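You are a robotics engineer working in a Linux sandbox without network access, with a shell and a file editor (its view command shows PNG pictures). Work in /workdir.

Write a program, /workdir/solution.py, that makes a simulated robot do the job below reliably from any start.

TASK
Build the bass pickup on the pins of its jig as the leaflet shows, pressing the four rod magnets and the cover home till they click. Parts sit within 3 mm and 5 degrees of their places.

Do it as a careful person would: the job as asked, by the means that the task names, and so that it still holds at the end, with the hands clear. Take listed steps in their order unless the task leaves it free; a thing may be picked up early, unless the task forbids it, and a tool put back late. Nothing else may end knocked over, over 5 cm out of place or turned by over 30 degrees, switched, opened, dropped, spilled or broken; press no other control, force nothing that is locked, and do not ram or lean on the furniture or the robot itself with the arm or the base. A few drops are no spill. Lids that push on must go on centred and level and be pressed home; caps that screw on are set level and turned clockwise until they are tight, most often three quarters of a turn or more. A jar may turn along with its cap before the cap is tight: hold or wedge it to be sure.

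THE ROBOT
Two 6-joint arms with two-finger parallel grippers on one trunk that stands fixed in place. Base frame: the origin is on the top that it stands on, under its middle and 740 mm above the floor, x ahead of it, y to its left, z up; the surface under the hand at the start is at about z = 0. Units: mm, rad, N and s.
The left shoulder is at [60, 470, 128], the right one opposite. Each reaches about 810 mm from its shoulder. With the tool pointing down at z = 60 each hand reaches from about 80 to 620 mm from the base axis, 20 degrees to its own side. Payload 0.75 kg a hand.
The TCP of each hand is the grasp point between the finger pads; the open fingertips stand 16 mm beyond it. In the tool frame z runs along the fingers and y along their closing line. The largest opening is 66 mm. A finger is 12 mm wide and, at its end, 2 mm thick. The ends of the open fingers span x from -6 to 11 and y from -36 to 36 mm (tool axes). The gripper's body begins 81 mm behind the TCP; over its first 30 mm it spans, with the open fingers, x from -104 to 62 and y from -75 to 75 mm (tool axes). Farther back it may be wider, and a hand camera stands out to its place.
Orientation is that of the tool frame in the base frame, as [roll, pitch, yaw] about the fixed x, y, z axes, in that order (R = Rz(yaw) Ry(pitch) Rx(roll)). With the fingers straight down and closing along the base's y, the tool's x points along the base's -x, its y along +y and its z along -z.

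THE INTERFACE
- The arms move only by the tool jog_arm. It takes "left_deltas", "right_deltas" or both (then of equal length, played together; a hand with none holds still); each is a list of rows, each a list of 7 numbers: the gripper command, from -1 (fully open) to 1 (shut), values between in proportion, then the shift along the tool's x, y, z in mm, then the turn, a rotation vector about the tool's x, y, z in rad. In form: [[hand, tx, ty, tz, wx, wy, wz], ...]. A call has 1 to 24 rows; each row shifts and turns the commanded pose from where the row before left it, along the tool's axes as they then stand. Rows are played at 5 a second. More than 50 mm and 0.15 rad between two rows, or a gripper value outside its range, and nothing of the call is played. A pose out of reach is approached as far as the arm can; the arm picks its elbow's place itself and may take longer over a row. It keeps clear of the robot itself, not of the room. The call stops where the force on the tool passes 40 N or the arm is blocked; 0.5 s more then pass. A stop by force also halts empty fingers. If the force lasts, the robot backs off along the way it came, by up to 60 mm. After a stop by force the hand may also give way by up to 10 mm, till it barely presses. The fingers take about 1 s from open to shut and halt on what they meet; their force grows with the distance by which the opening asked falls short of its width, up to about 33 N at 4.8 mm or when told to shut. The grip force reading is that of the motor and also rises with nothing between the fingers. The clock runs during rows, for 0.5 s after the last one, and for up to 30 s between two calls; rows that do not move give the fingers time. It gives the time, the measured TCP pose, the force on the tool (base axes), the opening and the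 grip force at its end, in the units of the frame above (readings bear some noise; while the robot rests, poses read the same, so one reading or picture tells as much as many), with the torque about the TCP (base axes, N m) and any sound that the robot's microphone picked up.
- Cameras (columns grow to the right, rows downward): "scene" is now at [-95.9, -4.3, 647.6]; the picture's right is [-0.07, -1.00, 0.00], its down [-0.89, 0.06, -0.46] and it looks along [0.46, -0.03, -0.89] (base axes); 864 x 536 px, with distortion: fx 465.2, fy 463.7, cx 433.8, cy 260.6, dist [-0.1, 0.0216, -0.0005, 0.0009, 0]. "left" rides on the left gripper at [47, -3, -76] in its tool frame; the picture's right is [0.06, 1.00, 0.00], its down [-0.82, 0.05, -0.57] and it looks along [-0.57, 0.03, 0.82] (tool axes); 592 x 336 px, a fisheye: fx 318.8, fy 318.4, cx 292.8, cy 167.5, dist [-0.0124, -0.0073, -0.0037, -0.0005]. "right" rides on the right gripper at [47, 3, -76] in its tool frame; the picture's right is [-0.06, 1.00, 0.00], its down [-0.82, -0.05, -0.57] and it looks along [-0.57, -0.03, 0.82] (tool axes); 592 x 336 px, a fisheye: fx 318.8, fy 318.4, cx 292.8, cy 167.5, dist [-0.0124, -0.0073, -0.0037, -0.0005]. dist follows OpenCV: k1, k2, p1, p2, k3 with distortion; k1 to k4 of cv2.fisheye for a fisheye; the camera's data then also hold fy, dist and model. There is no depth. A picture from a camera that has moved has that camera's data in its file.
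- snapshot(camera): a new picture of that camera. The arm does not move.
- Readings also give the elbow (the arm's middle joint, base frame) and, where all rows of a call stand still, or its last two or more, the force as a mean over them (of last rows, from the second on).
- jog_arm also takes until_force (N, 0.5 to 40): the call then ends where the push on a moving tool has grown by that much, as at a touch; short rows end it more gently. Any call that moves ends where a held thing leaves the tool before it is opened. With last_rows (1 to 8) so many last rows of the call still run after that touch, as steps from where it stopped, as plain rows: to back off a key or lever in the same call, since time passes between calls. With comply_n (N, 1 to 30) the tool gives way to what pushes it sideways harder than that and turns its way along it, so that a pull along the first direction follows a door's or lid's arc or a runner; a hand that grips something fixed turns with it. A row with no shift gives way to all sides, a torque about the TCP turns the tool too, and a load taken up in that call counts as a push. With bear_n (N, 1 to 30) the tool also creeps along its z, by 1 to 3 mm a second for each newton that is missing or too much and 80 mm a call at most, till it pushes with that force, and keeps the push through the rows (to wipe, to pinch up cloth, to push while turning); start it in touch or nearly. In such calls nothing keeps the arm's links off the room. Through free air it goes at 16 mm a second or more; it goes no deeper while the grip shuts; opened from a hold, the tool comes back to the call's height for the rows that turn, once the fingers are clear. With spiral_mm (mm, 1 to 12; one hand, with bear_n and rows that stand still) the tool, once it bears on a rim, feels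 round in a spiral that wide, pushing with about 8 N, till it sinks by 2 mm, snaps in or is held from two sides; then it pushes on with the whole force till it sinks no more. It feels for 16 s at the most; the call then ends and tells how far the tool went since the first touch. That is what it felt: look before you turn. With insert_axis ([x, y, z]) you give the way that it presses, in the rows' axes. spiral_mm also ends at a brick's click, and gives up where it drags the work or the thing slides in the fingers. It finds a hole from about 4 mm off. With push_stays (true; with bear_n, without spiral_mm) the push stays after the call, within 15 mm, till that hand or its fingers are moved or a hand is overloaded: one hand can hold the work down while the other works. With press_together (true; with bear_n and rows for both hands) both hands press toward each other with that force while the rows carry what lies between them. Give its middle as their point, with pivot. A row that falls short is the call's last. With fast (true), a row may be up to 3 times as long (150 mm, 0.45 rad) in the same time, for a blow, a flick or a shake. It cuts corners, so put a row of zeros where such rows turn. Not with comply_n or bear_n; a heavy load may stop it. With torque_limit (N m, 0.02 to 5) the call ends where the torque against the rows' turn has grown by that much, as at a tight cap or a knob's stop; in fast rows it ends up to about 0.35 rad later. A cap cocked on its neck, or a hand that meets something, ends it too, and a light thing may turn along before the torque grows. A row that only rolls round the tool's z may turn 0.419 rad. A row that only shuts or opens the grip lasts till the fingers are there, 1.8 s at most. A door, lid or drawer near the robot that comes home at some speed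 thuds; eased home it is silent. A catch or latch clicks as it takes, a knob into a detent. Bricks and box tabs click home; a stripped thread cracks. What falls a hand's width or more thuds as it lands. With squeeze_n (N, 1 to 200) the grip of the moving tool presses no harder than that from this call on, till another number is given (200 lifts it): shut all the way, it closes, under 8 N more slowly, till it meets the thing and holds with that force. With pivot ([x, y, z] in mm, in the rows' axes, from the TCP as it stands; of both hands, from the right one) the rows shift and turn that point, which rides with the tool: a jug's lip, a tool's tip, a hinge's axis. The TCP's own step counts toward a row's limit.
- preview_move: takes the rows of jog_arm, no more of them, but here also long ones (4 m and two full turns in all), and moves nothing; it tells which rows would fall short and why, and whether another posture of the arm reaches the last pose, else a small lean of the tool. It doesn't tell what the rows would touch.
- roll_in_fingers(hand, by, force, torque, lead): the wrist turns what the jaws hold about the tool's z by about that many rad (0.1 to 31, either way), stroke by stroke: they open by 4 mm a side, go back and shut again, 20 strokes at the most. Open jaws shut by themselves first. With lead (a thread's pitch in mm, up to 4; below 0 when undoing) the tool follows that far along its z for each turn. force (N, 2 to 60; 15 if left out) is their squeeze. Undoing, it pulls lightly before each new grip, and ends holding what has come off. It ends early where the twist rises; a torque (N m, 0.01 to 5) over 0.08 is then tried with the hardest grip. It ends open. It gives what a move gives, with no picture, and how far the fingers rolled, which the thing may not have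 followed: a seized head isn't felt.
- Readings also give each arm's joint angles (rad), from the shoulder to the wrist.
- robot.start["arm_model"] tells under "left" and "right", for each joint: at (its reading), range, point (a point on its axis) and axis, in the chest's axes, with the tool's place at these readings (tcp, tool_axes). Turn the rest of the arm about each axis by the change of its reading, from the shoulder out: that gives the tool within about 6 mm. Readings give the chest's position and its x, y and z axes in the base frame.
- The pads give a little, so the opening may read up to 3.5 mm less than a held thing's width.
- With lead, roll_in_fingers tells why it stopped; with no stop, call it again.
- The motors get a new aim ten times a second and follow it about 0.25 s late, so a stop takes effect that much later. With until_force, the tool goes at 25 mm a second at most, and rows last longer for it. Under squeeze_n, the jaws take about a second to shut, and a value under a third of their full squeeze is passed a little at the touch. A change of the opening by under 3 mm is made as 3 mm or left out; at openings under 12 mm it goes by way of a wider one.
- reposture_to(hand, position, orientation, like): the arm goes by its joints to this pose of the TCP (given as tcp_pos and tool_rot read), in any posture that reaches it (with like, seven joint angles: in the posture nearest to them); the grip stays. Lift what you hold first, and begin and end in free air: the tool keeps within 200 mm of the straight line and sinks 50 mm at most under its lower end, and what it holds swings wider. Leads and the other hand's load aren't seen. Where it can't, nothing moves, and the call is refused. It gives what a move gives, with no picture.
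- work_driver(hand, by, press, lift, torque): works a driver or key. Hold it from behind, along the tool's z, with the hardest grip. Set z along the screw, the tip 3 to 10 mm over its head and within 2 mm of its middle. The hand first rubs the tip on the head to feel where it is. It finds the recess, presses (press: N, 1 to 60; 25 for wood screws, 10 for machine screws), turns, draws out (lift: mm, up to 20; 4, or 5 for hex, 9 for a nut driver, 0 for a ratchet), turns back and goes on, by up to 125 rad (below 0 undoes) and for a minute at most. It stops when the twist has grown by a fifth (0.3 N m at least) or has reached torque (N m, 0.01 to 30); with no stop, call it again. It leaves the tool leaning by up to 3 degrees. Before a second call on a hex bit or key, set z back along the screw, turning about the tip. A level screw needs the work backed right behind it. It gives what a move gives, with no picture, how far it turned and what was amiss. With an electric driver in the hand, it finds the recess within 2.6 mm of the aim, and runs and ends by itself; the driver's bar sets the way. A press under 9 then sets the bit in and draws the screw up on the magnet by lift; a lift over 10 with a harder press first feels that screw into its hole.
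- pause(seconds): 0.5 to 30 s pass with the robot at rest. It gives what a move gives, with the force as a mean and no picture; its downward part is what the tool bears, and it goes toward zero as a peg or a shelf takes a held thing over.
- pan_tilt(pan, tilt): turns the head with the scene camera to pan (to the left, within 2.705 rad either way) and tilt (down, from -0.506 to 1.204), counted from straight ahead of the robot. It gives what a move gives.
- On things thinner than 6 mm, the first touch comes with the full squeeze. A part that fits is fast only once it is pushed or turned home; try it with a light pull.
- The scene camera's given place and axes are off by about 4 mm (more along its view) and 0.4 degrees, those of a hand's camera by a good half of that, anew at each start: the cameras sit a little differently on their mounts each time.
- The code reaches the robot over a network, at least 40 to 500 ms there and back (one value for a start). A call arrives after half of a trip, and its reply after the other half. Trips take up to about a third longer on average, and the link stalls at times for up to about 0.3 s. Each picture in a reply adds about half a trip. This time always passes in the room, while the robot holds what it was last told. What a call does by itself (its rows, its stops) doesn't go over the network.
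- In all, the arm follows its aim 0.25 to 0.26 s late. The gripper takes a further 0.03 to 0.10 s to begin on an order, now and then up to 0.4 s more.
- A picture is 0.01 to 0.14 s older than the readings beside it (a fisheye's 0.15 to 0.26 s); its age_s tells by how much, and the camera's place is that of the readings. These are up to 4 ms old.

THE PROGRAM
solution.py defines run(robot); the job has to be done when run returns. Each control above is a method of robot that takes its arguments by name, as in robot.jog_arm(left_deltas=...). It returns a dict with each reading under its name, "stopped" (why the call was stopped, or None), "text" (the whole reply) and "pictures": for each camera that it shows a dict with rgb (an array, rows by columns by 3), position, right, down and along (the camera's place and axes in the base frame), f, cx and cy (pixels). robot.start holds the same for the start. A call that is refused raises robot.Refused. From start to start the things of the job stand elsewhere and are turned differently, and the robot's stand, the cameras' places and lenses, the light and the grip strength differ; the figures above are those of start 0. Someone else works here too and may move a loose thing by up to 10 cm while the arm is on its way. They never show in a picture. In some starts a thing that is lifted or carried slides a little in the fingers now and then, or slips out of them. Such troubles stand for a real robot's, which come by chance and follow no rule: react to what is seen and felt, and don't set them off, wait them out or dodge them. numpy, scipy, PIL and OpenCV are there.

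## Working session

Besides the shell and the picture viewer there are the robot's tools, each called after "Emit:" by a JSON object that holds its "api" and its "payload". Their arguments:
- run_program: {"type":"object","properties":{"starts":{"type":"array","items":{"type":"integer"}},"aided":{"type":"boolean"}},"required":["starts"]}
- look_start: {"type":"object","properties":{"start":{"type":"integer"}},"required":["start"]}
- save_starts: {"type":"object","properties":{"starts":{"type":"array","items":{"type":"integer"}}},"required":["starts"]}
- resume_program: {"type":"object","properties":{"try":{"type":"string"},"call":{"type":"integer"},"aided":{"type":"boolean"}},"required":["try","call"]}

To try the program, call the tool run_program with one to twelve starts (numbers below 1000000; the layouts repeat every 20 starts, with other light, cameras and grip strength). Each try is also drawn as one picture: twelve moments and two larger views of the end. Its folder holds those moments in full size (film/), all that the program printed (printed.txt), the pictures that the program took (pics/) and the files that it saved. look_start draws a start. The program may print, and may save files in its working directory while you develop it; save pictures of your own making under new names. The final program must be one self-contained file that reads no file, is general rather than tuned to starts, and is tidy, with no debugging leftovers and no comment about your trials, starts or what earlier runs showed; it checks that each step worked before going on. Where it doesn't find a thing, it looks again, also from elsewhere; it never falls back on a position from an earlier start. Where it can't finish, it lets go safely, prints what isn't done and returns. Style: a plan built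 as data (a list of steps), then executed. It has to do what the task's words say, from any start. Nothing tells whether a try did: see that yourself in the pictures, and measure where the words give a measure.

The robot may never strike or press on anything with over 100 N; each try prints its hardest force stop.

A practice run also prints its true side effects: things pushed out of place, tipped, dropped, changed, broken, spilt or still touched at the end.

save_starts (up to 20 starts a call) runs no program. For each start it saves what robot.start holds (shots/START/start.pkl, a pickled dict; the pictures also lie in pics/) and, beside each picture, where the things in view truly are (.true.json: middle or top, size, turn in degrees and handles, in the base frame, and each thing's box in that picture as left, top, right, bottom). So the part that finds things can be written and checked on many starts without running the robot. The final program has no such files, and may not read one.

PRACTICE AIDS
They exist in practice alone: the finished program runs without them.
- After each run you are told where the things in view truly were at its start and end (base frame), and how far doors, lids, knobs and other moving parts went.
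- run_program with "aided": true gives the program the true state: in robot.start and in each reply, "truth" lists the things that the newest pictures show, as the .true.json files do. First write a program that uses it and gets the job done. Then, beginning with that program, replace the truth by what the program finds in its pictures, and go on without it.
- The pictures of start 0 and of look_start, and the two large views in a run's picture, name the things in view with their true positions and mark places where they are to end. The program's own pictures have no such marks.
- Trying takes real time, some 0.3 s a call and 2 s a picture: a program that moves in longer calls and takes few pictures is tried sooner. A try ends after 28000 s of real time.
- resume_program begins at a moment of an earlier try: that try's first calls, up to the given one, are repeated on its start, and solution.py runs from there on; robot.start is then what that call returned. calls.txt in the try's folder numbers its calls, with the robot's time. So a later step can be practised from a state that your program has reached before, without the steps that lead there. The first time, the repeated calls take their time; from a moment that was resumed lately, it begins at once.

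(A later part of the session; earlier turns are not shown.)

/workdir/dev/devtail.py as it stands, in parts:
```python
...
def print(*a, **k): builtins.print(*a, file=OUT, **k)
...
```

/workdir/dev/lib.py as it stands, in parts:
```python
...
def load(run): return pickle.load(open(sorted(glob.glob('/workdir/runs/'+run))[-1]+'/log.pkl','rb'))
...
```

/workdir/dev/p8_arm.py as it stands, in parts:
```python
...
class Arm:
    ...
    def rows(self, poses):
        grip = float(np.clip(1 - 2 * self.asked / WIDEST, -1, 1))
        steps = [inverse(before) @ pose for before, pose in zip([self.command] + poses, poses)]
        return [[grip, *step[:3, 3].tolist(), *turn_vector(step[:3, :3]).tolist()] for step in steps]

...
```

Emit:
{"api": "run_program", "payload": {"starts": [100,101,102,103,104,105,106,107], "aided": true}}

```text
start 100: the program ran to its end; ended at 707 s after 530 calls; force stops 0; side effects: none; picture: runs/030_start100/film.png
truly, at the start (base frame, mm): long bobbin plate middle [326.0, 187.0, 17.0], turned -94.0 degrees; copper coil middle [407.0, 69.0, 6.0], turned -7.0 degrees; short bobbin plate middle [406.0, 181.0, 17.0], turned -94.0 degrees; rod magnet middle [297.0, 49.0, 5.0], turned 12.0 degrees; rod magnet middle [460.0, -171.0, 5.0], turned -114.0 degrees; rod magnet middle [459.0, -259.0, 5.0], turned -48.0 degrees; rod magnet middle [516.0, -124.0, 5.0], turned -24.0 degrees; oval pickup cover middle [184.0, 5.0, 8.0], turned -115.0 degrees; ribbed parts board middle [366.0, 184.0, 8.0], turned -94.0 degrees; magnet rack middle [430.0, -279.0, 7.0], turned -51.0 degrees; leaflet middle [657.0, -37.0, 133.0], turned -95.0 degrees
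truly, at the end (base frame, mm): long bobbin plate middle [370.0, -70.0, 31.0], turned 90.0 degrees; short bobbin plate middle [370.0, -70.0, 44.0], turned 89.0 degrees; rod magnet middle [370.0, -42.0, 40.0], turned -74.0 degrees; rod magnet middle [370.0, -80.0, 40.0], turned -65.0 degrees; rod magnet middle [370.0, -99.0, 40.0], turned -44.0 degrees; rod magnet middle [370.0, -61.0, 40.0], turned -95.0 degrees; oval pickup cover middle [370.0, -70.0, 40.0], turned -91.0 degrees; magnet rack middle [428.0, -281.0, 7.0], turned -51.0 degrees; ribbed parts board middle [366.0, 184.0, 8.0], turned -94.0 degrees; short tone bar middle [250.0, 810.0, 7.0], turned 0.0 degrees

start 101: the program ran to its end; ended at 653 s after 452 calls; force stops 0; side effects: none; picture: runs/030_start101/film.png
truly, at the start (base frame, mm): long bobbin plate middle [273.0, 143.0, 17.0], turned -57.0 degrees; copper coil middle [546.0, -268.0, 6.0], turned -32.0 degrees; short bobbin plate middle [340.0, 187.0, 17.0], turned -57.0 degrees; rod magnet middle [357.0, 25.0, 5.0], turned -97.0 degrees; rod magnet middle [283.0, -261.0, 5.0], turned 67.0 degrees; rod magnet middle [206.0, 17.0, 5.0], turned 113.0 degrees; rod magnet middle [399.0, -90.0, 5.0], turned 164.0 degrees; oval pickup cover middle [98.0, -78.0, 8.0], turned 55.0 degrees; ribbed parts board middle [307.0, 165.0, 8.0], turned -57.0 degrees; leaflet middle [539.0, 32.0, 133.0], turned -86.0 degrees; magnet rack middle [200.0, -290.0, 7.0], turned -90.0 degrees
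truly, at the end (base frame, mm): long bobbin plate middle [270.0, -70.0, 31.0], turned 90.0 degrees; copper coil middle [269.0, -69.0, 38.0], turned -90.0 degrees; short bobbin plate middle [269.0, -69.0, 44.0], turned 90.0 degrees; rod magnet middle [270.0, -60.0, 40.0], turned -75.0 degrees; rod magnet middle [270.0, -41.0, 40.0], turned -75.0 degrees; rod magnet middle [270.0, -98.0, 40.0], turned -75.0 degrees; rod magnet middle [270.0, -79.0, 40.0], turned -16.0 degrees; oval pickup cover middle [98.0, -78.0, 8.0], turned 55.0 degrees; magnet rack middle [200.0, -290.0, 7.0], turned -90.0 degrees; ribbed parts board middle [307.0, 165.0, 8.0], turned -57.0 degrees

start 102: the program ran to its end; ended at 717 s after 516 calls; force stops 0; side effects: none; picture: runs/030_start102/film.png
truly, at the start (base frame, mm): long bobbin plate middle [306.0, 349.0, 17.0], turned -116.0 degrees; copper coil middle [464.0, 75.0, 6.0], turned -161.0 degrees; short bobbin plate middle [378.0, 314.0, 17.0], turned -116.0 degrees; rod magnet middle [173.0, 76.0, 5.0], turned 43.0 degrees; rod magnet middle [197.0, -41.0, 5.0], turned 16.0 degrees; rod magnet middle [209.0, 74.0, 5.0], turned -26.0 degrees; rod magnet middle [283.0, 64.0, 5.0], turned 39.0 degrees; oval pickup cover middle [406.0, -77.0, 8.0], turned 40.0 degrees; ribbed parts board middle [342.0, 332.0, 8.0], turned -116.0 degrees; magnet rack middle [300.0, -140.0, 7.0], turned -90.0 degrees
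truly, at the end (base frame, mm): long bobbin plate middle [370.0, 80.0, 31.0], turned -90.0 degrees; copper coil middle [370.0, 80.0, 38.0], turned -89.0 degrees; short bobbin plate middle [370.0, 80.0, 44.0], turned -90.0 degrees; rod magnet middle [370.0, 109.0, 40.0], turned -134.0 degrees; rod magnet middle [370.0, 52.0, 40.0], turned -105.0 degrees; rod magnet middle [370.0, 71.0, 40.0], turned -121.0 degrees; rod magnet middle [370.0, 90.0, 40.0], turned -134.0 degrees; oval pickup cover middle [370.0, 80.0, 40.0], turned 89.0 degrees; ribbed parts board middle [342.0, 332.0, 8.0], turned -116.0 degrees; magnet rack middle [300.0, -140.0, 7.0], turned -90.0 degrees

start 103: the program ran to its end; ended at 798 s after 486 calls; force stops 0; side effects: none; picture: runs/030_start103/film.png
truly, at the start (base frame, mm): long bobbin plate middle [195.0, 182.0, 17.0], turned -59.0 degrees; copper coil middle [320.0, -325.0, 6.0], turned 59.0 degrees; short bobbin plate middle [263.0, 223.0, 17.0], turned -59.0 degrees; rod magnet middle [183.0, 49.0, 5.0], turned 47.0 degrees; rod magnet middle [327.0, -178.0, 5.0], turned 63.0 degrees; rod magnet middle [215.0, -422.0, 5.0], turned 156.0 degrees; rod magnet middle [47.0, -221.0, 5.0], turned -6.0 degrees; oval pickup cover middle [131.0, -163.0, 8.0], turned -10.0 degrees; leaflet middle [492.0, 14.0, 133.0], turned -95.0 degrees; ribbed parts board middle [229.0, 203.0, 8.0], turned -59.0 degrees; magnet rack middle [200.0, -290.0, 7.0], turned -90.0 degrees
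truly, at the end (base frame, mm): long bobbin plate middle [270.0, -70.0, 31.0], turned 90.0 degrees; short bobbin plate middle [270.0, -70.0, 44.0], turned 90.0 degrees; rod magnet middle [270.0, -79.0, 40.0], turned -76.0 degrees; rod magnet middle [270.0, -60.0, 40.0], turned -60.0 degrees; rod magnet middle [270.0, -41.0, 40.0], turned -76.0 degrees; rod magnet middle [270.0, -98.0, 40.0], turned -120.0 degrees; oval pickup cover middle [270.0, -70.0, 40.0], turned 90.0 degrees; magnet rack middle [200.0, -290.0, 7.0], turned -90.0 degrees; ribbed parts board middle [229.0, 203.0, 8.0], turned -59.0 degrees

start 104: the program ran to its end; ended at 1103 s after 568 calls; force stops 0; side effects: none; picture: runs/030_start104/film.png
truly, at the start (base frame, mm): long bobbin plate middle [286.0, 248.0, 17.0], turned -62.0 degrees; copper coil middle [343.0, -136.0, 6.0], turned 15.0 degrees; short bobbin plate middle [357.0, 285.0, 17.0], turned -62.0 degrees; rod magnet middle [274.0, -308.0, 5.0], turned 43.0 degrees; rod magnet middle [164.0, -46.0, 5.0], turned 147.0 degrees; rod magnet middle [451.0, 99.0, 5.0], turned 33.0 degrees; rod magnet middle [440.0, -72.0, 5.0], turned -55.0 degrees; oval pickup cover middle [406.0, 71.0, 8.0], turned -90.0 degrees; ribbed parts board middle [322.0, 266.0, 8.0], turned -62.0 degrees; leaflet middle [593.0, 9.0, 133.0], turned -86.0 degrees; magnet rack middle [250.0, -190.0, 7.0], turned -90.0 degrees
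truly, at the end (base frame, mm): long bobbin plate middle [320.0, 30.0, 31.0], turned -90.0 degrees; copper coil middle [343.0, -136.0, 6.0], turned 15.0 degrees; short bobbin plate middle [357.0, 285.0, 17.0], turned -62.0 degrees; rod magnet middle [320.0, 58.0, 40.0], turned -90.0 degrees; rod magnet middle [320.0, 39.0, 40.0], turned -138.0 degrees; rod magnet middle [451.0, 99.0, 5.0], turned 33.0 degrees; rod magnet middle [353.0, -209.0, 5.0], turned 60.0 degrees; oval pickup cover middle [406.0, 71.0, 8.0], turned -90.0 degrees; ribbed parts board middle [322.0, 266.0, 8.0], turned -62.0 degrees; magnet rack middle [250.0, -190.0, 7.0], turned -90.0 degrees

start 105: the program ran to its end; ended at 809 s after 543 calls; force stops 0; side effects: none; picture: runs/030_start105/film.png
truly, at the start (base frame, mm): long bobbin plate middle [149.0, 248.0, 17.0], turned -109.0 degrees; copper coil middle [246.0, -130.0, 6.0], turned -86.0 degrees; short bobbin plate middle [224.0, 221.0, 17.0], turned -109.0 degrees; rod magnet middle [121.0, 44.0, 5.0], turned -122.0 degrees; rod magnet middle [291.0, -31.0, 5.0], turned -177.0 degrees; rod magnet middle [454.0, -242.0, 5.0], turned 112.0 degrees; rod magnet middle [155.0, -79.0, 5.0], turned 73.0 degrees; oval pickup cover middle [345.0, -268.0, 8.0], turned 86.0 degrees; leaflet middle [462.0, 128.0, 133.0], turned -77.0 degrees; magnet rack middle [150.0, -190.0, 7.0], turned -90.0 degrees; ribbed parts board middle [186.0, 234.0, 8.0], turned -109.0 degrees
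truly, at the end (base frame, mm): long bobbin plate middle [220.0, 30.0, 31.0], turned 90.0 degrees; short bobbin plate middle [186.0, 36.0, 13.0], turned -95.0 degrees; rod magnet middle [220.0, 40.0, 41.0], turned -45.0 degrees; rod magnet middle [220.0, 21.0, 41.0], turned -44.0 degrees; rod magnet middle [220.0, 2.0, 41.0], turned -77.0 degrees; rod magnet middle [220.0, 59.0, 40.0], turned -103.0 degrees; oval pickup cover middle [220.0, 30.0, 41.0], turned 90.0 degrees; ribbed parts board middle [187.0, 234.0, 8.0], turned -109.0 degrees; magnet rack middle [150.0, -190.0, 7.0], turned -90.0 degrees; leaflet middle [462.0, 128.0, 133.0], turned -77.0 degrees

start 106: the program ran to its end; ended at 677 s after 497 calls; force stops 0; side effects: none; picture: runs/030_start106/film.png
truly, at the start (base frame, mm): long bobbin plate middle [120.0, 211.0, 17.0], turned -109.0 degrees; copper coil middle [284.0, -224.0, 6.0], turned 166.0 degrees; short bobbin plate middle [196.0, 185.0, 17.0], turned -109.0 degrees; rod magnet middle [136.0, -109.0, 5.0], turned 83.0 degrees; rod magnet middle [311.0, -301.0, 5.0], turned 77.0 degrees; rod magnet middle [310.0, -395.0, 5.0], turned -12.0 degrees; rod magnet middle [205.0, -343.0, 5.0], turned -128.0 degrees; oval pickup cover middle [312.0, -130.0, 8.0], turned 123.0 degrees; leaflet middle [463.0, 50.0, 133.0], turned -90.0 degrees; ribbed parts board middle [158.0, 198.0, 8.0], turned -109.0 degrees; magnet rack middle [150.0, -240.0, 7.0], turned -90.0 degrees
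truly, at the end (base frame, mm): long bobbin plate middle [220.0, -20.0, 31.0], turned -90.0 degrees; short bobbin plate middle [220.0, -19.0, 44.0], turned -89.0 degrees; rod magnet middle [220.0, -10.0, 40.0], turned -75.0 degrees; rod magnet middle [220.0, -29.0, 40.0], turned -74.0 degrees; rod magnet middle [220.0, 9.0, 40.0], turned -44.0 degrees; rod magnet middle [220.0, -48.0, 40.0], turned -12.0 degrees; oval pickup cover middle [220.0, -20.0, 40.0], turned 90.0 degrees; magnet rack middle [150.0, -240.0, 7.0], turned -90.0 degrees; ribbed parts board middle [158.0, 198.0, 8.0], turned -109.0 degrees

start 107: the program ran to its end; ended at 816 s after 616 calls; force stops 0; side effects: none; picture: runs/030_start107/film.png
truly, at the start (base frame, mm): long bobbin plate middle [249.0, 256.0, 17.0], turned -112.0 degrees; copper coil middle [103.0, 12.0, 6.0], turned 9.0 degrees; short bobbin plate middle [323.0, 226.0, 17.0], turned -112.0 degrees; rod magnet middle [357.0, -100.0, 5.0], turned -18.0 degrees; rod magnet middle [447.0, -261.0, 5.0], turned -115.0 degrees; rod magnet middle [293.0, -132.0, 5.0], turned -65.0 degrees; rod magnet middle [179.0, 41.0, 5.0], turned 173.0 degrees; oval pickup cover middle [310.0, -217.0, 8.0], turned -98.0 degrees; ribbed parts board middle [286.0, 241.0, 8.0], turned -112.0 degrees; leaflet middle [536.0, 55.0, 133.0], turned -90.0 degrees; magnet rack middle [200.0, -190.0, 7.0], turned -90.0 degrees
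truly, at the end (base frame, mm): long bobbin plate middle [270.0, 30.0, 31.0], turned -90.0 degrees; copper coil middle [271.0, 31.0, 38.0], turned 91.0 degrees; short bobbin plate middle [270.0, 31.0, 44.0], turned -90.0 degrees; rod magnet middle [270.0, 21.0, 40.0], turned -55.0 degrees; rod magnet middle [270.0, 59.0, 40.0], turned -51.0 degrees; rod magnet middle [270.0, 40.0, 40.0], turned -73.0 degrees; rod magnet middle [270.0, 2.0, 40.0], turned -15.0 degrees; oval pickup cover middle [270.0, 30.0, 40.0], turned -90.0 degrees; ribbed parts board middle [286.0, 241.0, 8.0], turned -112.0 degrees; magnet rack middle [200.0, -190.0, 7.0], turned -90.0 degrees
```

```bash
cd /workdir/runs; for s in 101 104 105; do echo == $s; grep -v '^ ' 030_start$s/out.txt | cut -c1-170; done
```

```text
== 101
cal left 0.88 0.92 0.79 0.89 [-1.1 -0.1 -0.1  3.1  0.9  3.6 -1.8 -0.4 -1.2 -0.   0.  -0.1]
cal right 0.94 0.95 0.81 0.83 [-0.3  0.1  0.  -0.7  2.2 -1.1 -0.4  0.9  1.3 -0.  -0.  -0. ]
#46 SEAT long plate left h302 l10 a0 g14 e0 cost 0.5 at [272. 141.  16.]
done: long plate onto the pins
#94 SEAT magnet right h158 l-40 a-4 g14 e0 cost 0.9 at [ 280. -266.    5.]
done: magnet 1 pressed into the long plate
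#142 SEAT magnet right h352 l-35 a-4 g14 e0 cost 1.3 at [358.  22.   5.]
done: magnet 2 pressed into the long plate
#193 SEAT magnet right h68 l-35 a-4 g14 e0 cost 1.8 at [398. -94.   5.]
done: magnet 3 pressed into the long plate
#242 STAGE magnet right h23 l10 a0 g14 e0 cost 2.5 at [204.  14.   5.]
#281 SEAT magnet right h270 l-40 a-4 g14 e0 cost 0.9 at [ 352. -212.    5.]
done: magnet 4 pressed into the long plate
#327 SEAT coil right h149 l-20 a0 g14 e0 cost 0.9 at [ 543. -274.    0.]
coil round the magnets: the right arm did not arrive: stopped in row 22 (right hand): the arm was blocked (hand on something outside); the commanded pose is now the measu
coil round the magnets: the right hand cannot reach its goal
#338 SEAT coil right h149 l-20 a0 g14 e0 cost 0.9 at [ 542. -274.    0.]
done: coil round the magnets
#400 SEAT short plate left h302 l10 a0 g14 e0 cost 0.5 at [339. 185.  16.]
done: short plate onto the magnets
cover pressed on: neither hand can get at the cover
cover pressed on: neither hand can get at the cover
cover pressed on: neither hand can get at the cover
cover pressed on: neither hand can get at the cover
cover pressed on: neither hand can get at the cover
cover pressed on: neither hand can get at the cover
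cover pressed on: neither hand can get at the cover
cover pressed on: neither hand can get at the cover
stopped: gave up after 8 attempts (neither hand can get at the cover); not done: cover pressed on
== 104
cal left 0.81 0.94 0.73 0.75 [-0.5 -0.5  0.8  0.3  1.3 -0.2  2.4  0.1  3.2 -0.1  0.2  0.1]
cal right 0.80 0.67 0.95 0.74 0.91 [ 0.1  0.3 -0.5 -0.3  2.4 -1.  -0.3  0.2  2.9 -0.   0.1  0. ]
#50 SEAT long plate left h298 l0 a0 g14 e0 cost 0.3 at [279. 249.  16.]
done: long plate onto the pins
#99 SEAT magnet right h142 l-40 a-4 g14 e0 cost 0.9 at [ 270. -310.    5.]
done: magnet 1 pressed into the long plate
#151 SEAT magnet left h232 l-50 a-4 g14 e0 cost 1.3 at [158. -46.   5.]
magnet 2 pressed into the long plate: the magnet is not where it was
#170 SEAT magnet left h232 l-50 a-4 g14 e0 cost 1.3 at [158. -46.   5.]
magnet 2 pressed into the long plate: the left hand cannot reach its goal
magnet 2 pressed into the long plate: the left hand cannot reach its goal
#218 STAGE magnet right h38 l-10 a0 g14 e0 cost 2.1 at [436. -70.   5.]
#260 SEAT magnet right h150 l-40 a-4 g14 e0 cost 0.8 at [ 354. -212.    5.]
magnet 2 pressed into the long plate: the work on the jig is not as it should be
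#362 SEAT magnet right h150 l-40 a-4 g14 e0 cost 0.8 at [ 356. -214.    5.]
magnet 2 pressed into the long plate: the magnet does not go into its seat
#446 SEAT magnet right h150 l-40 a-4 g14 e0 cost 0.8 at [ 356. -212.    5.]
magnet 2 pressed into the long plate: the magnet does not go into its seat
#528 SEAT magnet right h150 l-40 a-4 g14 e0 cost 0.8 at [ 360. -212.    5.]
magnet 2 pressed into the long plate: the magnet is not seen in the hand
stopped: gave up after 8 attempts (the magnet is not seen in the hand); not done: magnet 2 pressed into the long plate, magnet 3 pressed into the long plate, magnet 4 pre
== 105
cal left 0.91 0.95 0.90 0.85 [-0.6 -0.2 -0.3  1.4  0.2 -0.7  0.6 -0.   0.  -0.   0.   0. ]
cal right 0.94 0.96 0.92 0.90 [-0.   0.4 -0.2 -1.1  0.8 -2.6 -2.2  2.2  4.1 -0.1  0.1  0. ]
#47 SEAT long plate left h71 l0 a0 g14 e0 cost 0.5 at [149. 247.  16.]
done: long plate onto the pins
#96 SEAT magnet right h158 l-40 a-4 g14 e0 cost 0.9 at [156. -82.   5.]
done: magnet 1 pressed into the long plate
#148 SEAT magnet right h150 l-35 a-4 g14 e0 cost 1.2 at [122.  42.   5.]
done: magnet 2 pressed into the long plate
#199 SEAT magnet right h90 l-35 a-4 g14 e0 cost 1.3 at [294. -34.   5.]
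done: magnet 3 pressed into the long plate
#257 STAGE magnet right h23 l0 a0 g14 e0 cost 2.2 at [ 460. -246.    5.]
#304 SEAT magnet right h150 l-40 a-4 g14 e0 cost 1.0 at [ 324. -180.    5.]
done: magnet 4 pressed into the long plate
#358 SEAT coil right h94 l0 a0 g14 e0 cost 0.5 at [ 248. -133.   -0.]
done: coil round the magnets
#420 SEAT short plate left h250 l0 a0 g14 e0 cost 0.5 at [225. 220.  16.]
done: short plate onto the magnets
#474 SEAT cover right h86 l0 a0 g14 e0 cost 0.5 at [ 348. -272.   -0.]
done: cover pressed on
```

```bash
cd /workdir/runs; sed -n '/^#151/,$p' 030_start104/out.txt | cut -c1-150 | sed 's/  */ /g' | head -70; echo; sed -n '/^#358/,$p' 030_start105/out.txt | cut -c1-150 | sed 's/  */ /g'
```

```text
#151 SEAT magnet left h232 l-50 a-4 g14 e0 cost 1.3 at [158. -46. 5.]
 s #154 magnet m0.45 [-1.9 0.2 0.1 4.2]
 s #156 magnet m0.24 [0. 0. 0. 0.]
magnet 2 pressed into the long plate: the magnet is not where it was
#170 SEAT magnet left h232 l-50 a-4 g14 e0 cost 1.3 at [158. -46. 5.]
 s #173 magnet m0.53 [-2.1 0.4 0.2 4.6]
 s #175 magnet m0.43 [0.7 0.9 0.8 0.3]
 t True 10 [-1.8 0.9 -0.5 0.4 0.2 -0.2] F[-4.2 9.6 5.6]
 s #186 magnet m0.51 [0.1 0.4 0.3 0. ]
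 g 8.0 [ 3.6 -0. 16.1]
 a #193 [ 0.8 0.6 34.8 -0.1 0.1 0.3] m0.52 slid [-0. -0. -0. 0.2] jig m0.79 [0.1 0.3 0.3]
 a #196 [-1.7 -1.5 7.9 -0.5 0.6 -0. ] m0.49 slid [0. 0. 0. 0.2] jig m0.69 [0.1 0.4 0.7]
 #203 {'heard': 'snap'}
 t True 9 [ 0.4 -0.3 1.9 0.5 -0. -0.4] F[ 3.8 -17.5 6.3]
magnet 2 pressed into the long plate: the left hand cannot reach its goal
magnet 2 pressed into the long plate: the left hand cannot reach its goal
#218 STAGE magnet right h38 l-10 a0 g14 e0 cost 2.1 at [436. -70. 5.]
 s #220 magnet m0.44 [-1.8 -0.5 0.1 -1.3]
 s #222 magnet m0.48 [ 0.1 0.3 -0.2 -0.3]
 t True 12 [-1.5 0.3 -0.8 0.1 0.3 -0.7] F[ 3.1 4.2 10.9]
 s #235 magnet m0.42 [-0.1 0.2 0.2 -0.2]
 g 8.0 [ 5.8 -0. 12.4]
 t True 4 [ 0.8 -0.3 0.4 -0.2 -0.2 -0.6] F[-4.1 -4.5 5.4]
#260 SEAT magnet right h150 l-40 a-4 g14 e0 cost 0.8 at [ 354. -212. 5.]
 s #262 magnet m0.57 [-1.6 0.3 0.2 -0.4]
 s #264 magnet m0.56 [ 0. 0.3 -0. -0.1]
 t True 9 [-0.2 0.1 -0.7 -0.5 -0.3 -0.1] F[-3.3 -2.7 5.5]
 s #274 magnet m0.44 [-0. -0.1 0. -0. ]
 g 8.0 [ 2.7 0. 15.4]
 a #282 [ 1.5 0.8 33.7 -0.1 0.1 -0.2] m0.53 slid [-0. 0. -0. 0.2] jig m0.71 [-0.3 0.5 0.3]
 a #285 [-1.4 1.1 20.1 0.7 1. 0.3] m0.52 slid [ 0. -0. 0. -0.] jig m0.67 [-0.4 0.6 0.3]
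 t True 0 [-1.4 1.1 20.1 0.7 1. 0.3] F[ 0.2 -4.2 10.3]
 #286 {' first touch': [-0.5, -0.2, -1.0]}
 a #287 [-1.8 1. 18.1 0.3 -3.1 -1.9] m0.64 slid [-0.6 -0.1 0.9 -4.3] jig m0.69 [-0.3 0.5 0.3]
 a #288 [-1.9 1. 18. 0.3 -3.1 -2. ] m0.64 slid [ 0. 0. 0. -0.] jig m0.71 [-0.3 0.4 0.4]
 a #290 [-2.8 1.5 17.7 0.5 -3. -1.5] m0.60 slid [ 0. 0. 0. -0.1] jig m0.70 [-0.2 0.4 0.3]
 a #293 [-2.4 1.7 17.7 0.2 1.1 -0.1] m0.61 slid [ 0. -0. 0. -0.1] jig m0.72 [-0.2 0.5 0.5]
 t True 0 [-2.4 1.7 17.7 0.2 1.1 -0.1] F[ 3.1 4.2 20.2]
 #294 {' first touch': [0.5, -5.3, -0.5]}
 l #295 m0.57 slid [ 1.5 0. -1. -0.1]
 a #295 [ 2.9 1.3 17.4 -0.7 -0.4 -1. ] m0.57 slid [ 1.5 0. -1. -0.1] jig m0.65 [-0.2 0.4 0.3]
 a #296 [ 2.7 1.5 17.4 -0.8 -0.6 -1. ] m0.57 slid [ 0. -0. 0. -0.] jig m0.70 [-0.3 0.3 0.2]
 a #298 [ 3. 1.5 17.6 -1.1 -0.7 -1.3] m0.57 slid [0. 0. 0. 0.] jig m0.70 [-0.3 0.3 0.1]
 a #301 [ 0.5 2.3 17.5 0.2 0.6 -0.2] m0.61 slid [-0. 0. -0. 0.1] jig m0.65 [-0.5 0.4 0. ]
 t True 0 [ 0.5 2.3 17.5 0.2 0.6 -0.2] F[ -6.1 -10.7 12.4]
 #302 {' first touch': [-0.3, -2.3, -0.7]}
 l #303 m0.56 slid [ 1. 0. -1.4 -0.5]
 a #303 [ 3. 1.9 18.9 0. 0.8 -0.9] m0.56 slid [ 1. 0. -1.4 -0.5] jig m0.72 [-0.4 0.5 0.2]
 a #304 [ 3.1 1.7 18.8 0.1 0.8 -0.9] m0.54 slid [-0. -0. -0. 0.] jig m0.72 [-0.4 0.7 0.3]
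 a #306 [ 3.9 1.1 18.9 0.4 0.8 -0.5] m0.56 slid [ 0. 0. -0. 0.] jig m0.70 [-0.3 0.5 0.3]
 a #309 [-0.5 3.2 18.4 0.7 0.7 0. ] m0.56 slid [ 0. 0. 0. -0.1] jig m0.65 [-0.2 0.6 0.1]
 t True 0 [-0.5 3.2 18.4 0.7 0.7 0. ] F[-2.2 -9.3 17.7]
 #310 {' first touch': [-1.3, -0.2, -0.4]}
 a #311 [-0.8 2.9 18.1 0.2 -0.1 -3.4] m0.60 slid [ 0.1 -0. 0. -0.1] jig m0.60 [-0.4 0.7 0.1]
 a #312 [-0.6 3. 18.2 0.1 -0.1 -3.3] m0.60 slid [ 0. -0. -0. -0.] jig m0.65 [-0.4 0.7 0.1]
 a #314 [-0.7 2.6 18. 0.4 0.3 -3.2] m0.62 slid [ 0. 0. -0. 0.] jig m0.63 [-0.6 0.8 0.1]
 a #317 [-1.2 2.6 18. 0.7 0.5 0.4] m0.60 slid [ 0. -0. -0. -0.1] jig m0.67 [-0.6 0.7 0. ]
 t True 0 [-1.2 2.6 18. 0.7 0.5 0.4] F[ 0.8 -2.5 17.8]
 #318 it sank {' first touch': [-4.9, 8.8, -7.2], 'heard': 'pop'}
 a #319 [-11.1 -0.1 10.5 -0.5 -1.5 0.3] m0.59 slid [ 0.1 -0. 0. -0.1] jig m0.67 [-0.5 0.7 0.1]
 s #320 jig m0.33 [0. 0. 0. 0.]
magnet 2 pressed into the long plate: the work on the jig is not as it should be
 t True 5 [ 0.9 0. 0.3 0.4 -0.3 0. ] F[-4.4 -3.8 7.1]
 #352 {'heard': 'snap'}
 t True 9 [ 0.2 0.6 -0.9 1.2 -0.7 0.6] F[ 3. -4.9 7.8]
 p 12 F[ 1.2 -2.5 14.7]
#362 SEAT magnet right h150 l-40 a-4 g14 e0 cost 0.8 at [ 356. -214. 5.]
 s #364 magnet m0.49 [-1.5 1.1 0.2 -0.5]
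 s #366 magnet m0.56 [ 0.1 -0. 0.2 0.2]
 t True 11 [-0.2 -0.2 -0.5 -0.4 -0.3 0.2] F[-6.3 -3.5 6. ]

#358 SEAT coil right h94 l0 a0 g14 e0 cost 0.5 at [ 248. -133. -0.]
 s #360 coil m0.90 [-1.5 1.3 -0.5 -0.3]
 s #362 coil m0.92 [-0.1 -0. 0.2 -0. ]
 t True 6 [-0.3 -0.2 -0.4 -0.8 1. -0.1]
 s #369 coil m0.86 [-0.3 0.1 0.2 0. ]
 g 23.8 [ 3.6 0. 19.5]
 a #376 [ 1.2 -0.4 49.8 -0.2 -0.4 0.1] m0.87 slid [-0. -0. 0. -0.1] jig m0.97 [0.1 0.1 0. ]
 a #379 [-0.2 0.2 23.8 -0.1 0.1 0.1] m0.89 slid [-0. 0. 0. -0.] jig m0.97 [-0.1 0.1 0.2]
 t True 28 [ 0.9 -0.2 0.6 0.3 0.3 0.1] F[3.2 9.3 7.9]
 a #408 [ 0.6 0.3 0.2 -0.1 0.2 0.1] m0.83 slid [ 0. 0. -0.1 0. ] jig m0.68 [0.2 0.3 0.6]
 s #413 coil m0.88 [-0.2 0.2 0.5 -0.2]
 c True
done: coil round the magnets
#420 SEAT short plate left h250 l0 a0 g14 e0 cost 0.5 at [225. 220. 16.]
 s #422 short m0.94 [ 0.1 -0.9 -0.2 0.7]
 s #422 parts m0.98 [-0.2 -0.9 -0. 0.1]
 s #424 short m0.91 [ 0.1 0.1 -0.1 -0. ]
 t False 7 [ 0.5 -0.4 0.6 0.8 0.6 -0.3]
 s #432 short m0.91 [ 0. -0.1 0.1 0. ]
 g 24.8 [ 2.2 -0. 13. ]
 a #439 [ 0.5 -1.4 38. -0. 0.3 -0.1] m0.85 slid [0. 0. 0. 0.2] jig m0.97 [-0.1 0.2 -0.2]
 a #442 [ 0.2 0.6 13.4 -0.1 0.1 0. ] m0.86 slid [ 0. -0. -0. 0.1] jig m0.96 [-0.1 0.2 -0.1]
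 t True 19 [ 0.6 0.2 0.3 -0.4 0.4 -0.3] F[ 3. -7.7 5.6]
 a #462 [-0.1 0.5 0.2 -0.5 -0.6 -0.2] m0.73 slid [ 0.1 0. -0.1 -0.8] jig m0.75 [-0.4 -0.2 0. ]
 s #467 short m0.80 [ 0.3 -0.4 0.3 -0.2]
 c True
done: short plate onto the magnets
#474 SEAT cover right h86 l0 a0 g14 e0 cost 0.5 at [ 348. -272. -0.]
 s #476 cover m0.96 [-3.4 1.5 -0.5 0.8]
 s #478 cover m0.93 [-0.3 0.2 -0.3 0. ]
 t True 4 [ 0.3 -0. -0.4 -0.6 0.3 -0.5]
 s #483 cover m0.89 [ 0.1 0.1 -0.1 0. ]
 g 31.0 [ 2.6 -0. 19.8]
 a #490 [ 1. 1.3 45.3 0.2 0.2 0.2] m0.82 slid [ 0.1 -0. 0. 0.1] jig m0.97 [0.2 0. 0.1]
 a #493 [ 0.1 0.4 20.6 -0. -0.2 0.1] m0.85 slid [-0. -0. -0. 0.] jig m0.92 [-0.1 0.2 0.4]
 t True 21 [ 1.2 -0.4 1.3 0. 0. -0.3] F[1.8 6.8 9.4]
 #515 {' first touch': [-2.6, -1.9, 0.1], 'heard': 'pop, pop'}
 a #516 [-0.1 1.4 1.5 -1.7 -1.1 -1.1] m0.80 slid [ 0. -0. -0. -0.1] jig m0.79 [-0.3 0.2 0.4]
 a #517 [-0.1 1.4 1.5 -1.7 -1.1 -1. ] m0.80 slid [ 0. 0. -0. -0.] jig m0.78 [-0.3 0.2 0.4]
 #518 {'heard': 'pop, pop'}
 a #519 [-2.1 6.5 10.9 -1. 0.4 -0.7] m0.85 slid [-0. -0. -0. 0.] jig m0.68 [0.2 0.1 0.3]
 a #522 [-0.3 -0.3 21.5 0.5 0.3 0. ] m0.84 slid [-0. 0. -0. 0.1] jig m0.70 [-0.2 0.2 0.3]
 t True 13 [ 0.2 -0.5 9.9 0.2 0.7 0. ] F[2.7 7.8 6.9]
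 #536 it sank {' first touch': [0.2, 1.4, -4.4], 'heard': 'snap'}
 s #541 cover m0.83 [0.3 0.5 1.1 0.5]
 c True
done: cover pressed on
```

View /workdir/runs/030_start105/film.png

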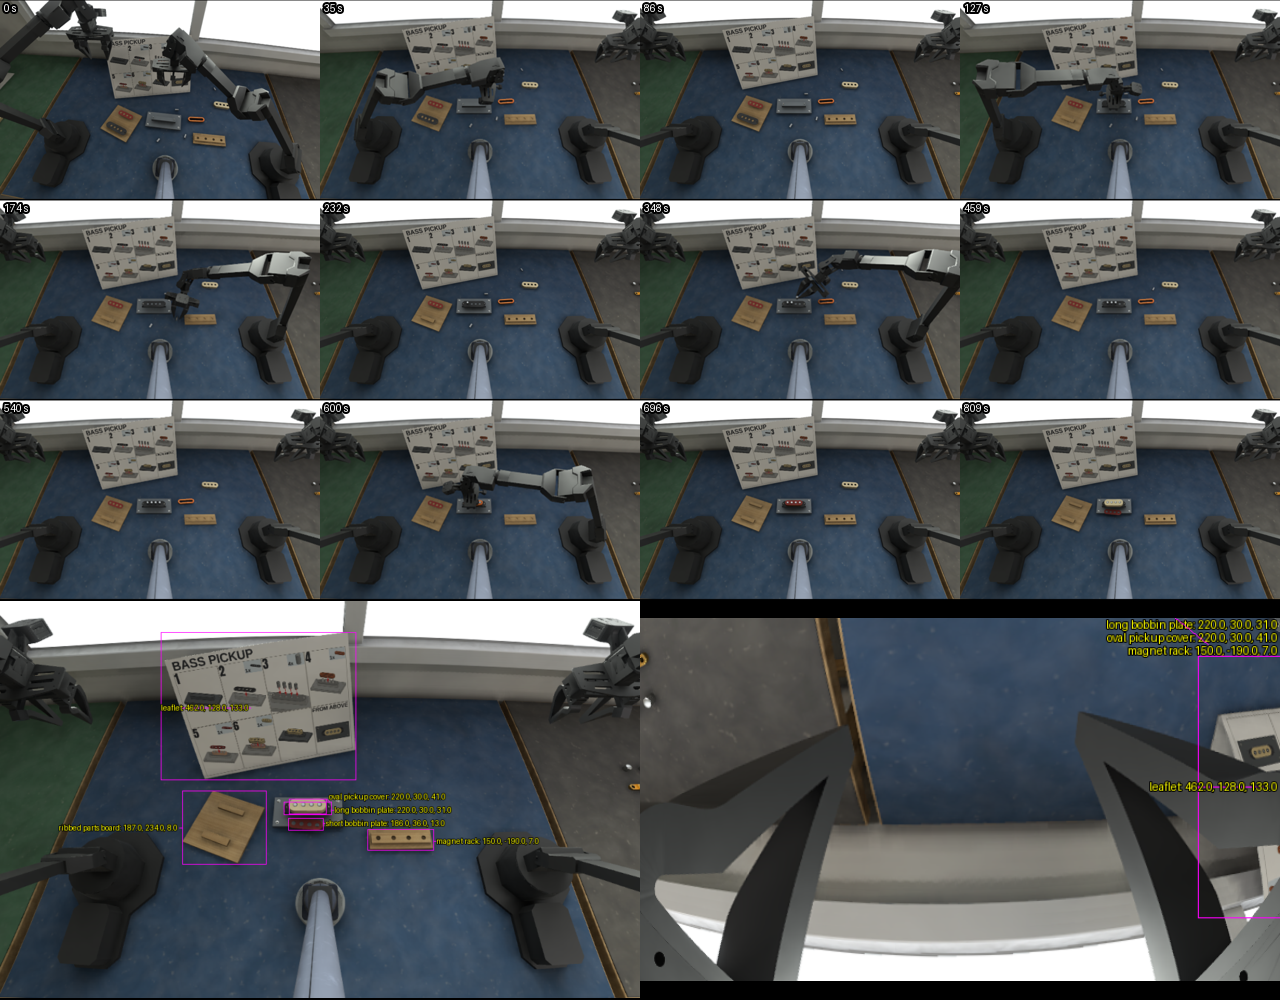

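```bash
cd /workdir/dev; cat lib.py | head -40; cat > t31.py <<'E'
import sys, pickle, numpy as np, glob
np.set_printoptions(precision=1, suppress=True, linewidth=200)
d = pickle.load(open(glob.glob('/workdir/runs/%s/log.pkl' % sys.argv[1])[0], 'rb'))
a, b = int(sys.argv[2]), int(sys.argv[3])
for e in d['log']:
    if a <= e['n'] <= b and e['name'] == 'jog_arm':
        h = 'left' if 'left_deltas' in e['kw'] else 'right'
        r = e['r']; rows = np.array(e['kw'][h + '_deltas'])
        print(e['n'], 't%.1f' % r['time'], len(rows), rows[:, 1:4].sum(0), np.array(r[h + '_tcp_pos']), np.array(r[h + '_tool_rot']) * 57.3, np.array(r[h + '_ft_force']), r[h + '_opening'], {k: v for k, v in e['kw'].items() if 'deltas' not in k and k != 'insert_axis'}, r.get('heard', ''), (r['stopped'] or '')[-100:])
E
python3 t31.py 030_start105 508 538
```

```text
import sys,glob,pickle,time,re,os
for f in sorted(glob.glob('/workdir/dev/p[0-9]*_*.py'),key=lambda f:int(re.findall(r'p(\d+)_',f)[0])): exec(compile(open(f).read(),f,'exec'))
np.set_printoptions(precision=2, suppress=True, linewidth=200)
def dg(step): return step * [1, 1, 1, 1 / DEG, 1 / DEG, 1 / DEG]
def load(run): return pickle.load(open(sorted(glob.glob('/workdir/runs/'+run))[-1]+'/log.pkl','rb'))
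def snaps(D):
    last=D['start']
    for e in D['log']:
        if e['name']=='snapshot': yield e,e['kw']['camera'],last
        elif 'left_tcp_pos' in e['r']: last=e['r']
508 t742.8 3 [-0.9 -0.7  2.6] [217.8  34.4  58.7] [178.8   0.1 -93. ] [-1.6 -6.4  0.9] 31.0 {}  
509 t744.2 3 [-0.3 -0.8  2. ] [218.2  35.2  58.4] [178.9   0.3 -93. ] [-1.9 -7.5  0.5] 31.0 {}  
510 t745.6 3 [-0.7  0.8  0.1] [218.3  35.5  58.2] [178.9   0.4 -93. ] [-1.1 -3.1  1.1] 31.0 {}  
511 t746.9 3 [-0.4 -0.4  1.2] [218.1  35.5  56.9] [178.9   0.2 -93. ] [-3.3 -9.5  0. ] 31.0 {}  
512 t748.3 3 [ 2.2 -0.1 -2.6] [218.2  35.5  56.8] [178.9   0.2 -93. ] [2.2 6.8 4. ] 31.0 {}  
513 t749.7 3 [-2.5 -0.   3.2] [218.3  35.7  56.9] [178.9   0.3 -93.1] [ -3.8 -11.    0.4] 31.0 {}  
514 t751.1 3 [2.4 0.5 0.5] [218.4  36.2  56.2] [178.9   0.5 -93.1] [2.4 8.2 9.8] 31.0 {}  
515 t768.0 2 [0. 0. 0.] [215.8  34.5  56.4] [-179.4    1.8  -94. ] [ 6.7 -5.1 10.1] 31.0 {'spiral_mm': 2.0, 'bear_n': 25} pop, pop 
518 t771.5 6 [ -3.6  -0.9 -40.5] [211.3  32.8  65.6] [-180.     0.3  -93.7] [ 6.2 -0.3 -3.2] 31.0 {} pop, pop 
520 t773.3 2 [-0.9 -9.6 -2.9] [205.3  37.   82.8] [178.2   0.6 -92.3] [ -4.5 -10.5  -2. ] 31.0 {}  
521 t774.5 2 [  4.4 -13.8  12.8] [218.4  34.7  76.2] [178.5   0.4 -92.9] [-1.3 -1.9  2.8] 31.0 {}  
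523 t776.6 3 [-2.   2.6  2.9] [218.1  34.6  70.8] [178.6  -0.1 -92.9] [-2.3 -8.6  0. ] 31.0 {}  
524 t778.0 3 [0.2 0.8 0.3] [217.3  35.2  70.5] [178.6   0.  -92.9] [-1.4 -5.4  0.5] 31.0 {}  
525 t779.3 3 [ 0.6 -2.3 -0.2] [217.4  35.4  70.3] [178.6   0.  -92.9] [-3.  -7.7  0.7] 31.0 {}  
526 t780.7 3 [ 1.2 -0.3 -1.8] [217.5  35.3  70.1] [178.6   0.  -92.9] [0.2 4.  2.1] 31.0 {}  
527 t782.1 3 [ 0.4 -0.2 -2.2] [217.6  34.9  70.1] [178.6  -0.2 -92.9] [-0.6 -0.2 -0.6] 31.0 {}  
528 t783.5 3 [-0.5 -0.1  3.6] [217.8  35.4  69.8] [178.6   0.  -92.9] [-0.4  2.7  2.2] 31.0 {}  
529 t784.8 3 [ 2.4  0.9 -3.4] [217.4  33.5  67.1] [178.5  -0.5 -92.9] [2.4 8.2 3.1] 31.0 {}  
530 t786.2 3 [-1.8 -0.7  5.7] [217.9  34.8  67. ] [178.6   0.  -92.9] [1.4 2.7 2.4] 31.0 {}  
531 t787.6 3 [-1.4  0.2  2. ] [218.   34.8  66.6] [178.6   0.  -92.9] [-2.9 -8.3  0.9] 31.0 {}  
532 t789.0 3 [-0.3  0.4  1.1] [218.2  35.3  66.5] [178.6   0.1 -92.9] [-1.2 -3.9  1.5] 31.0 {}  
533 t790.4 3 [-0.6 -0.1  0.7] [218.3  35.4  65.3] [178.6   0.  -92.9] [-2.4 -6.4  0.4] 31.0 {}  
534 t791.8 3 [-0.5  0.2  0.6] [218.4  35.6  65. ] [178.6   0.1 -92.9] [-2.7 -5.2  2.2] 31.0 {}  
535 t793.1 3 [ 2.4  1.  -1.8] [218.5  35.4  64.6] [178.8   0.  -92.9] [ 4.6 10.1  8.3] 31.0 {}  
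536 t796.2 2 [0. 0. 0.] [218.9  36.8  60.2] [179.2   1.4 -93. ] [-1.  -2.4  3.2] 31.0 {'spiral_mm': 2.5, 'bear_n': 25} snap and): it sank and bears again, or is held from two sides; the commanded pose is now the measured one
537 t797.3 2 [0. 0. 0.] [218.9  36.8  60.4] [179.2   1.4 -93. ] [0.2 0.2 1.1] 31.0 {}  
538 t799.5 6 [0. 0. 0.] [219.   36.9  60.2] [179.2   1.5 -93. ] [0.8 3.1 0.8] 41.8 {}  
```

```bash
cd /workdir/dev; cat mm.py; C=150,150,650,560 S=0.8 N=3 python3 mm.py 030 105:493,516,517,519,522,541
```

```text
import sys,glob,cv2,numpy as np
from plot import grid
# mm.py run start:call,call ... : overlay crops;  env C=x0,y0,x1,y1  S=scale N=cols
import os
x0,y0,x1,y1=map(int,os.environ.get('C','0,0,800,560').split(','));sc=float(os.environ.get('S',0.65));ims=[]
for a in sys.argv[2:]:
    s,ns=a.split(':')
    for n in ns.split(','):
        f=glob.glob('/workdir/runs/%s_start%s/o/o%04d*'%(sys.argv[1],s,int(n)))[0];im=cv2.imread(f)
        c=cv2.resize(im[y0:y1,x0:x1],None,fx=sc,fy=sc,interpolation=cv2.INTER_AREA if sc<1 else cv2.INTER_CUBIC)
        if x0>0: cv2.putText(c,s+':'+n,(4,16),0,0.55,(0,255,255),2)
        ims.append(c)
grid(ims,int(os.environ.get('N',3)),'/workdir/v/a.png')
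```

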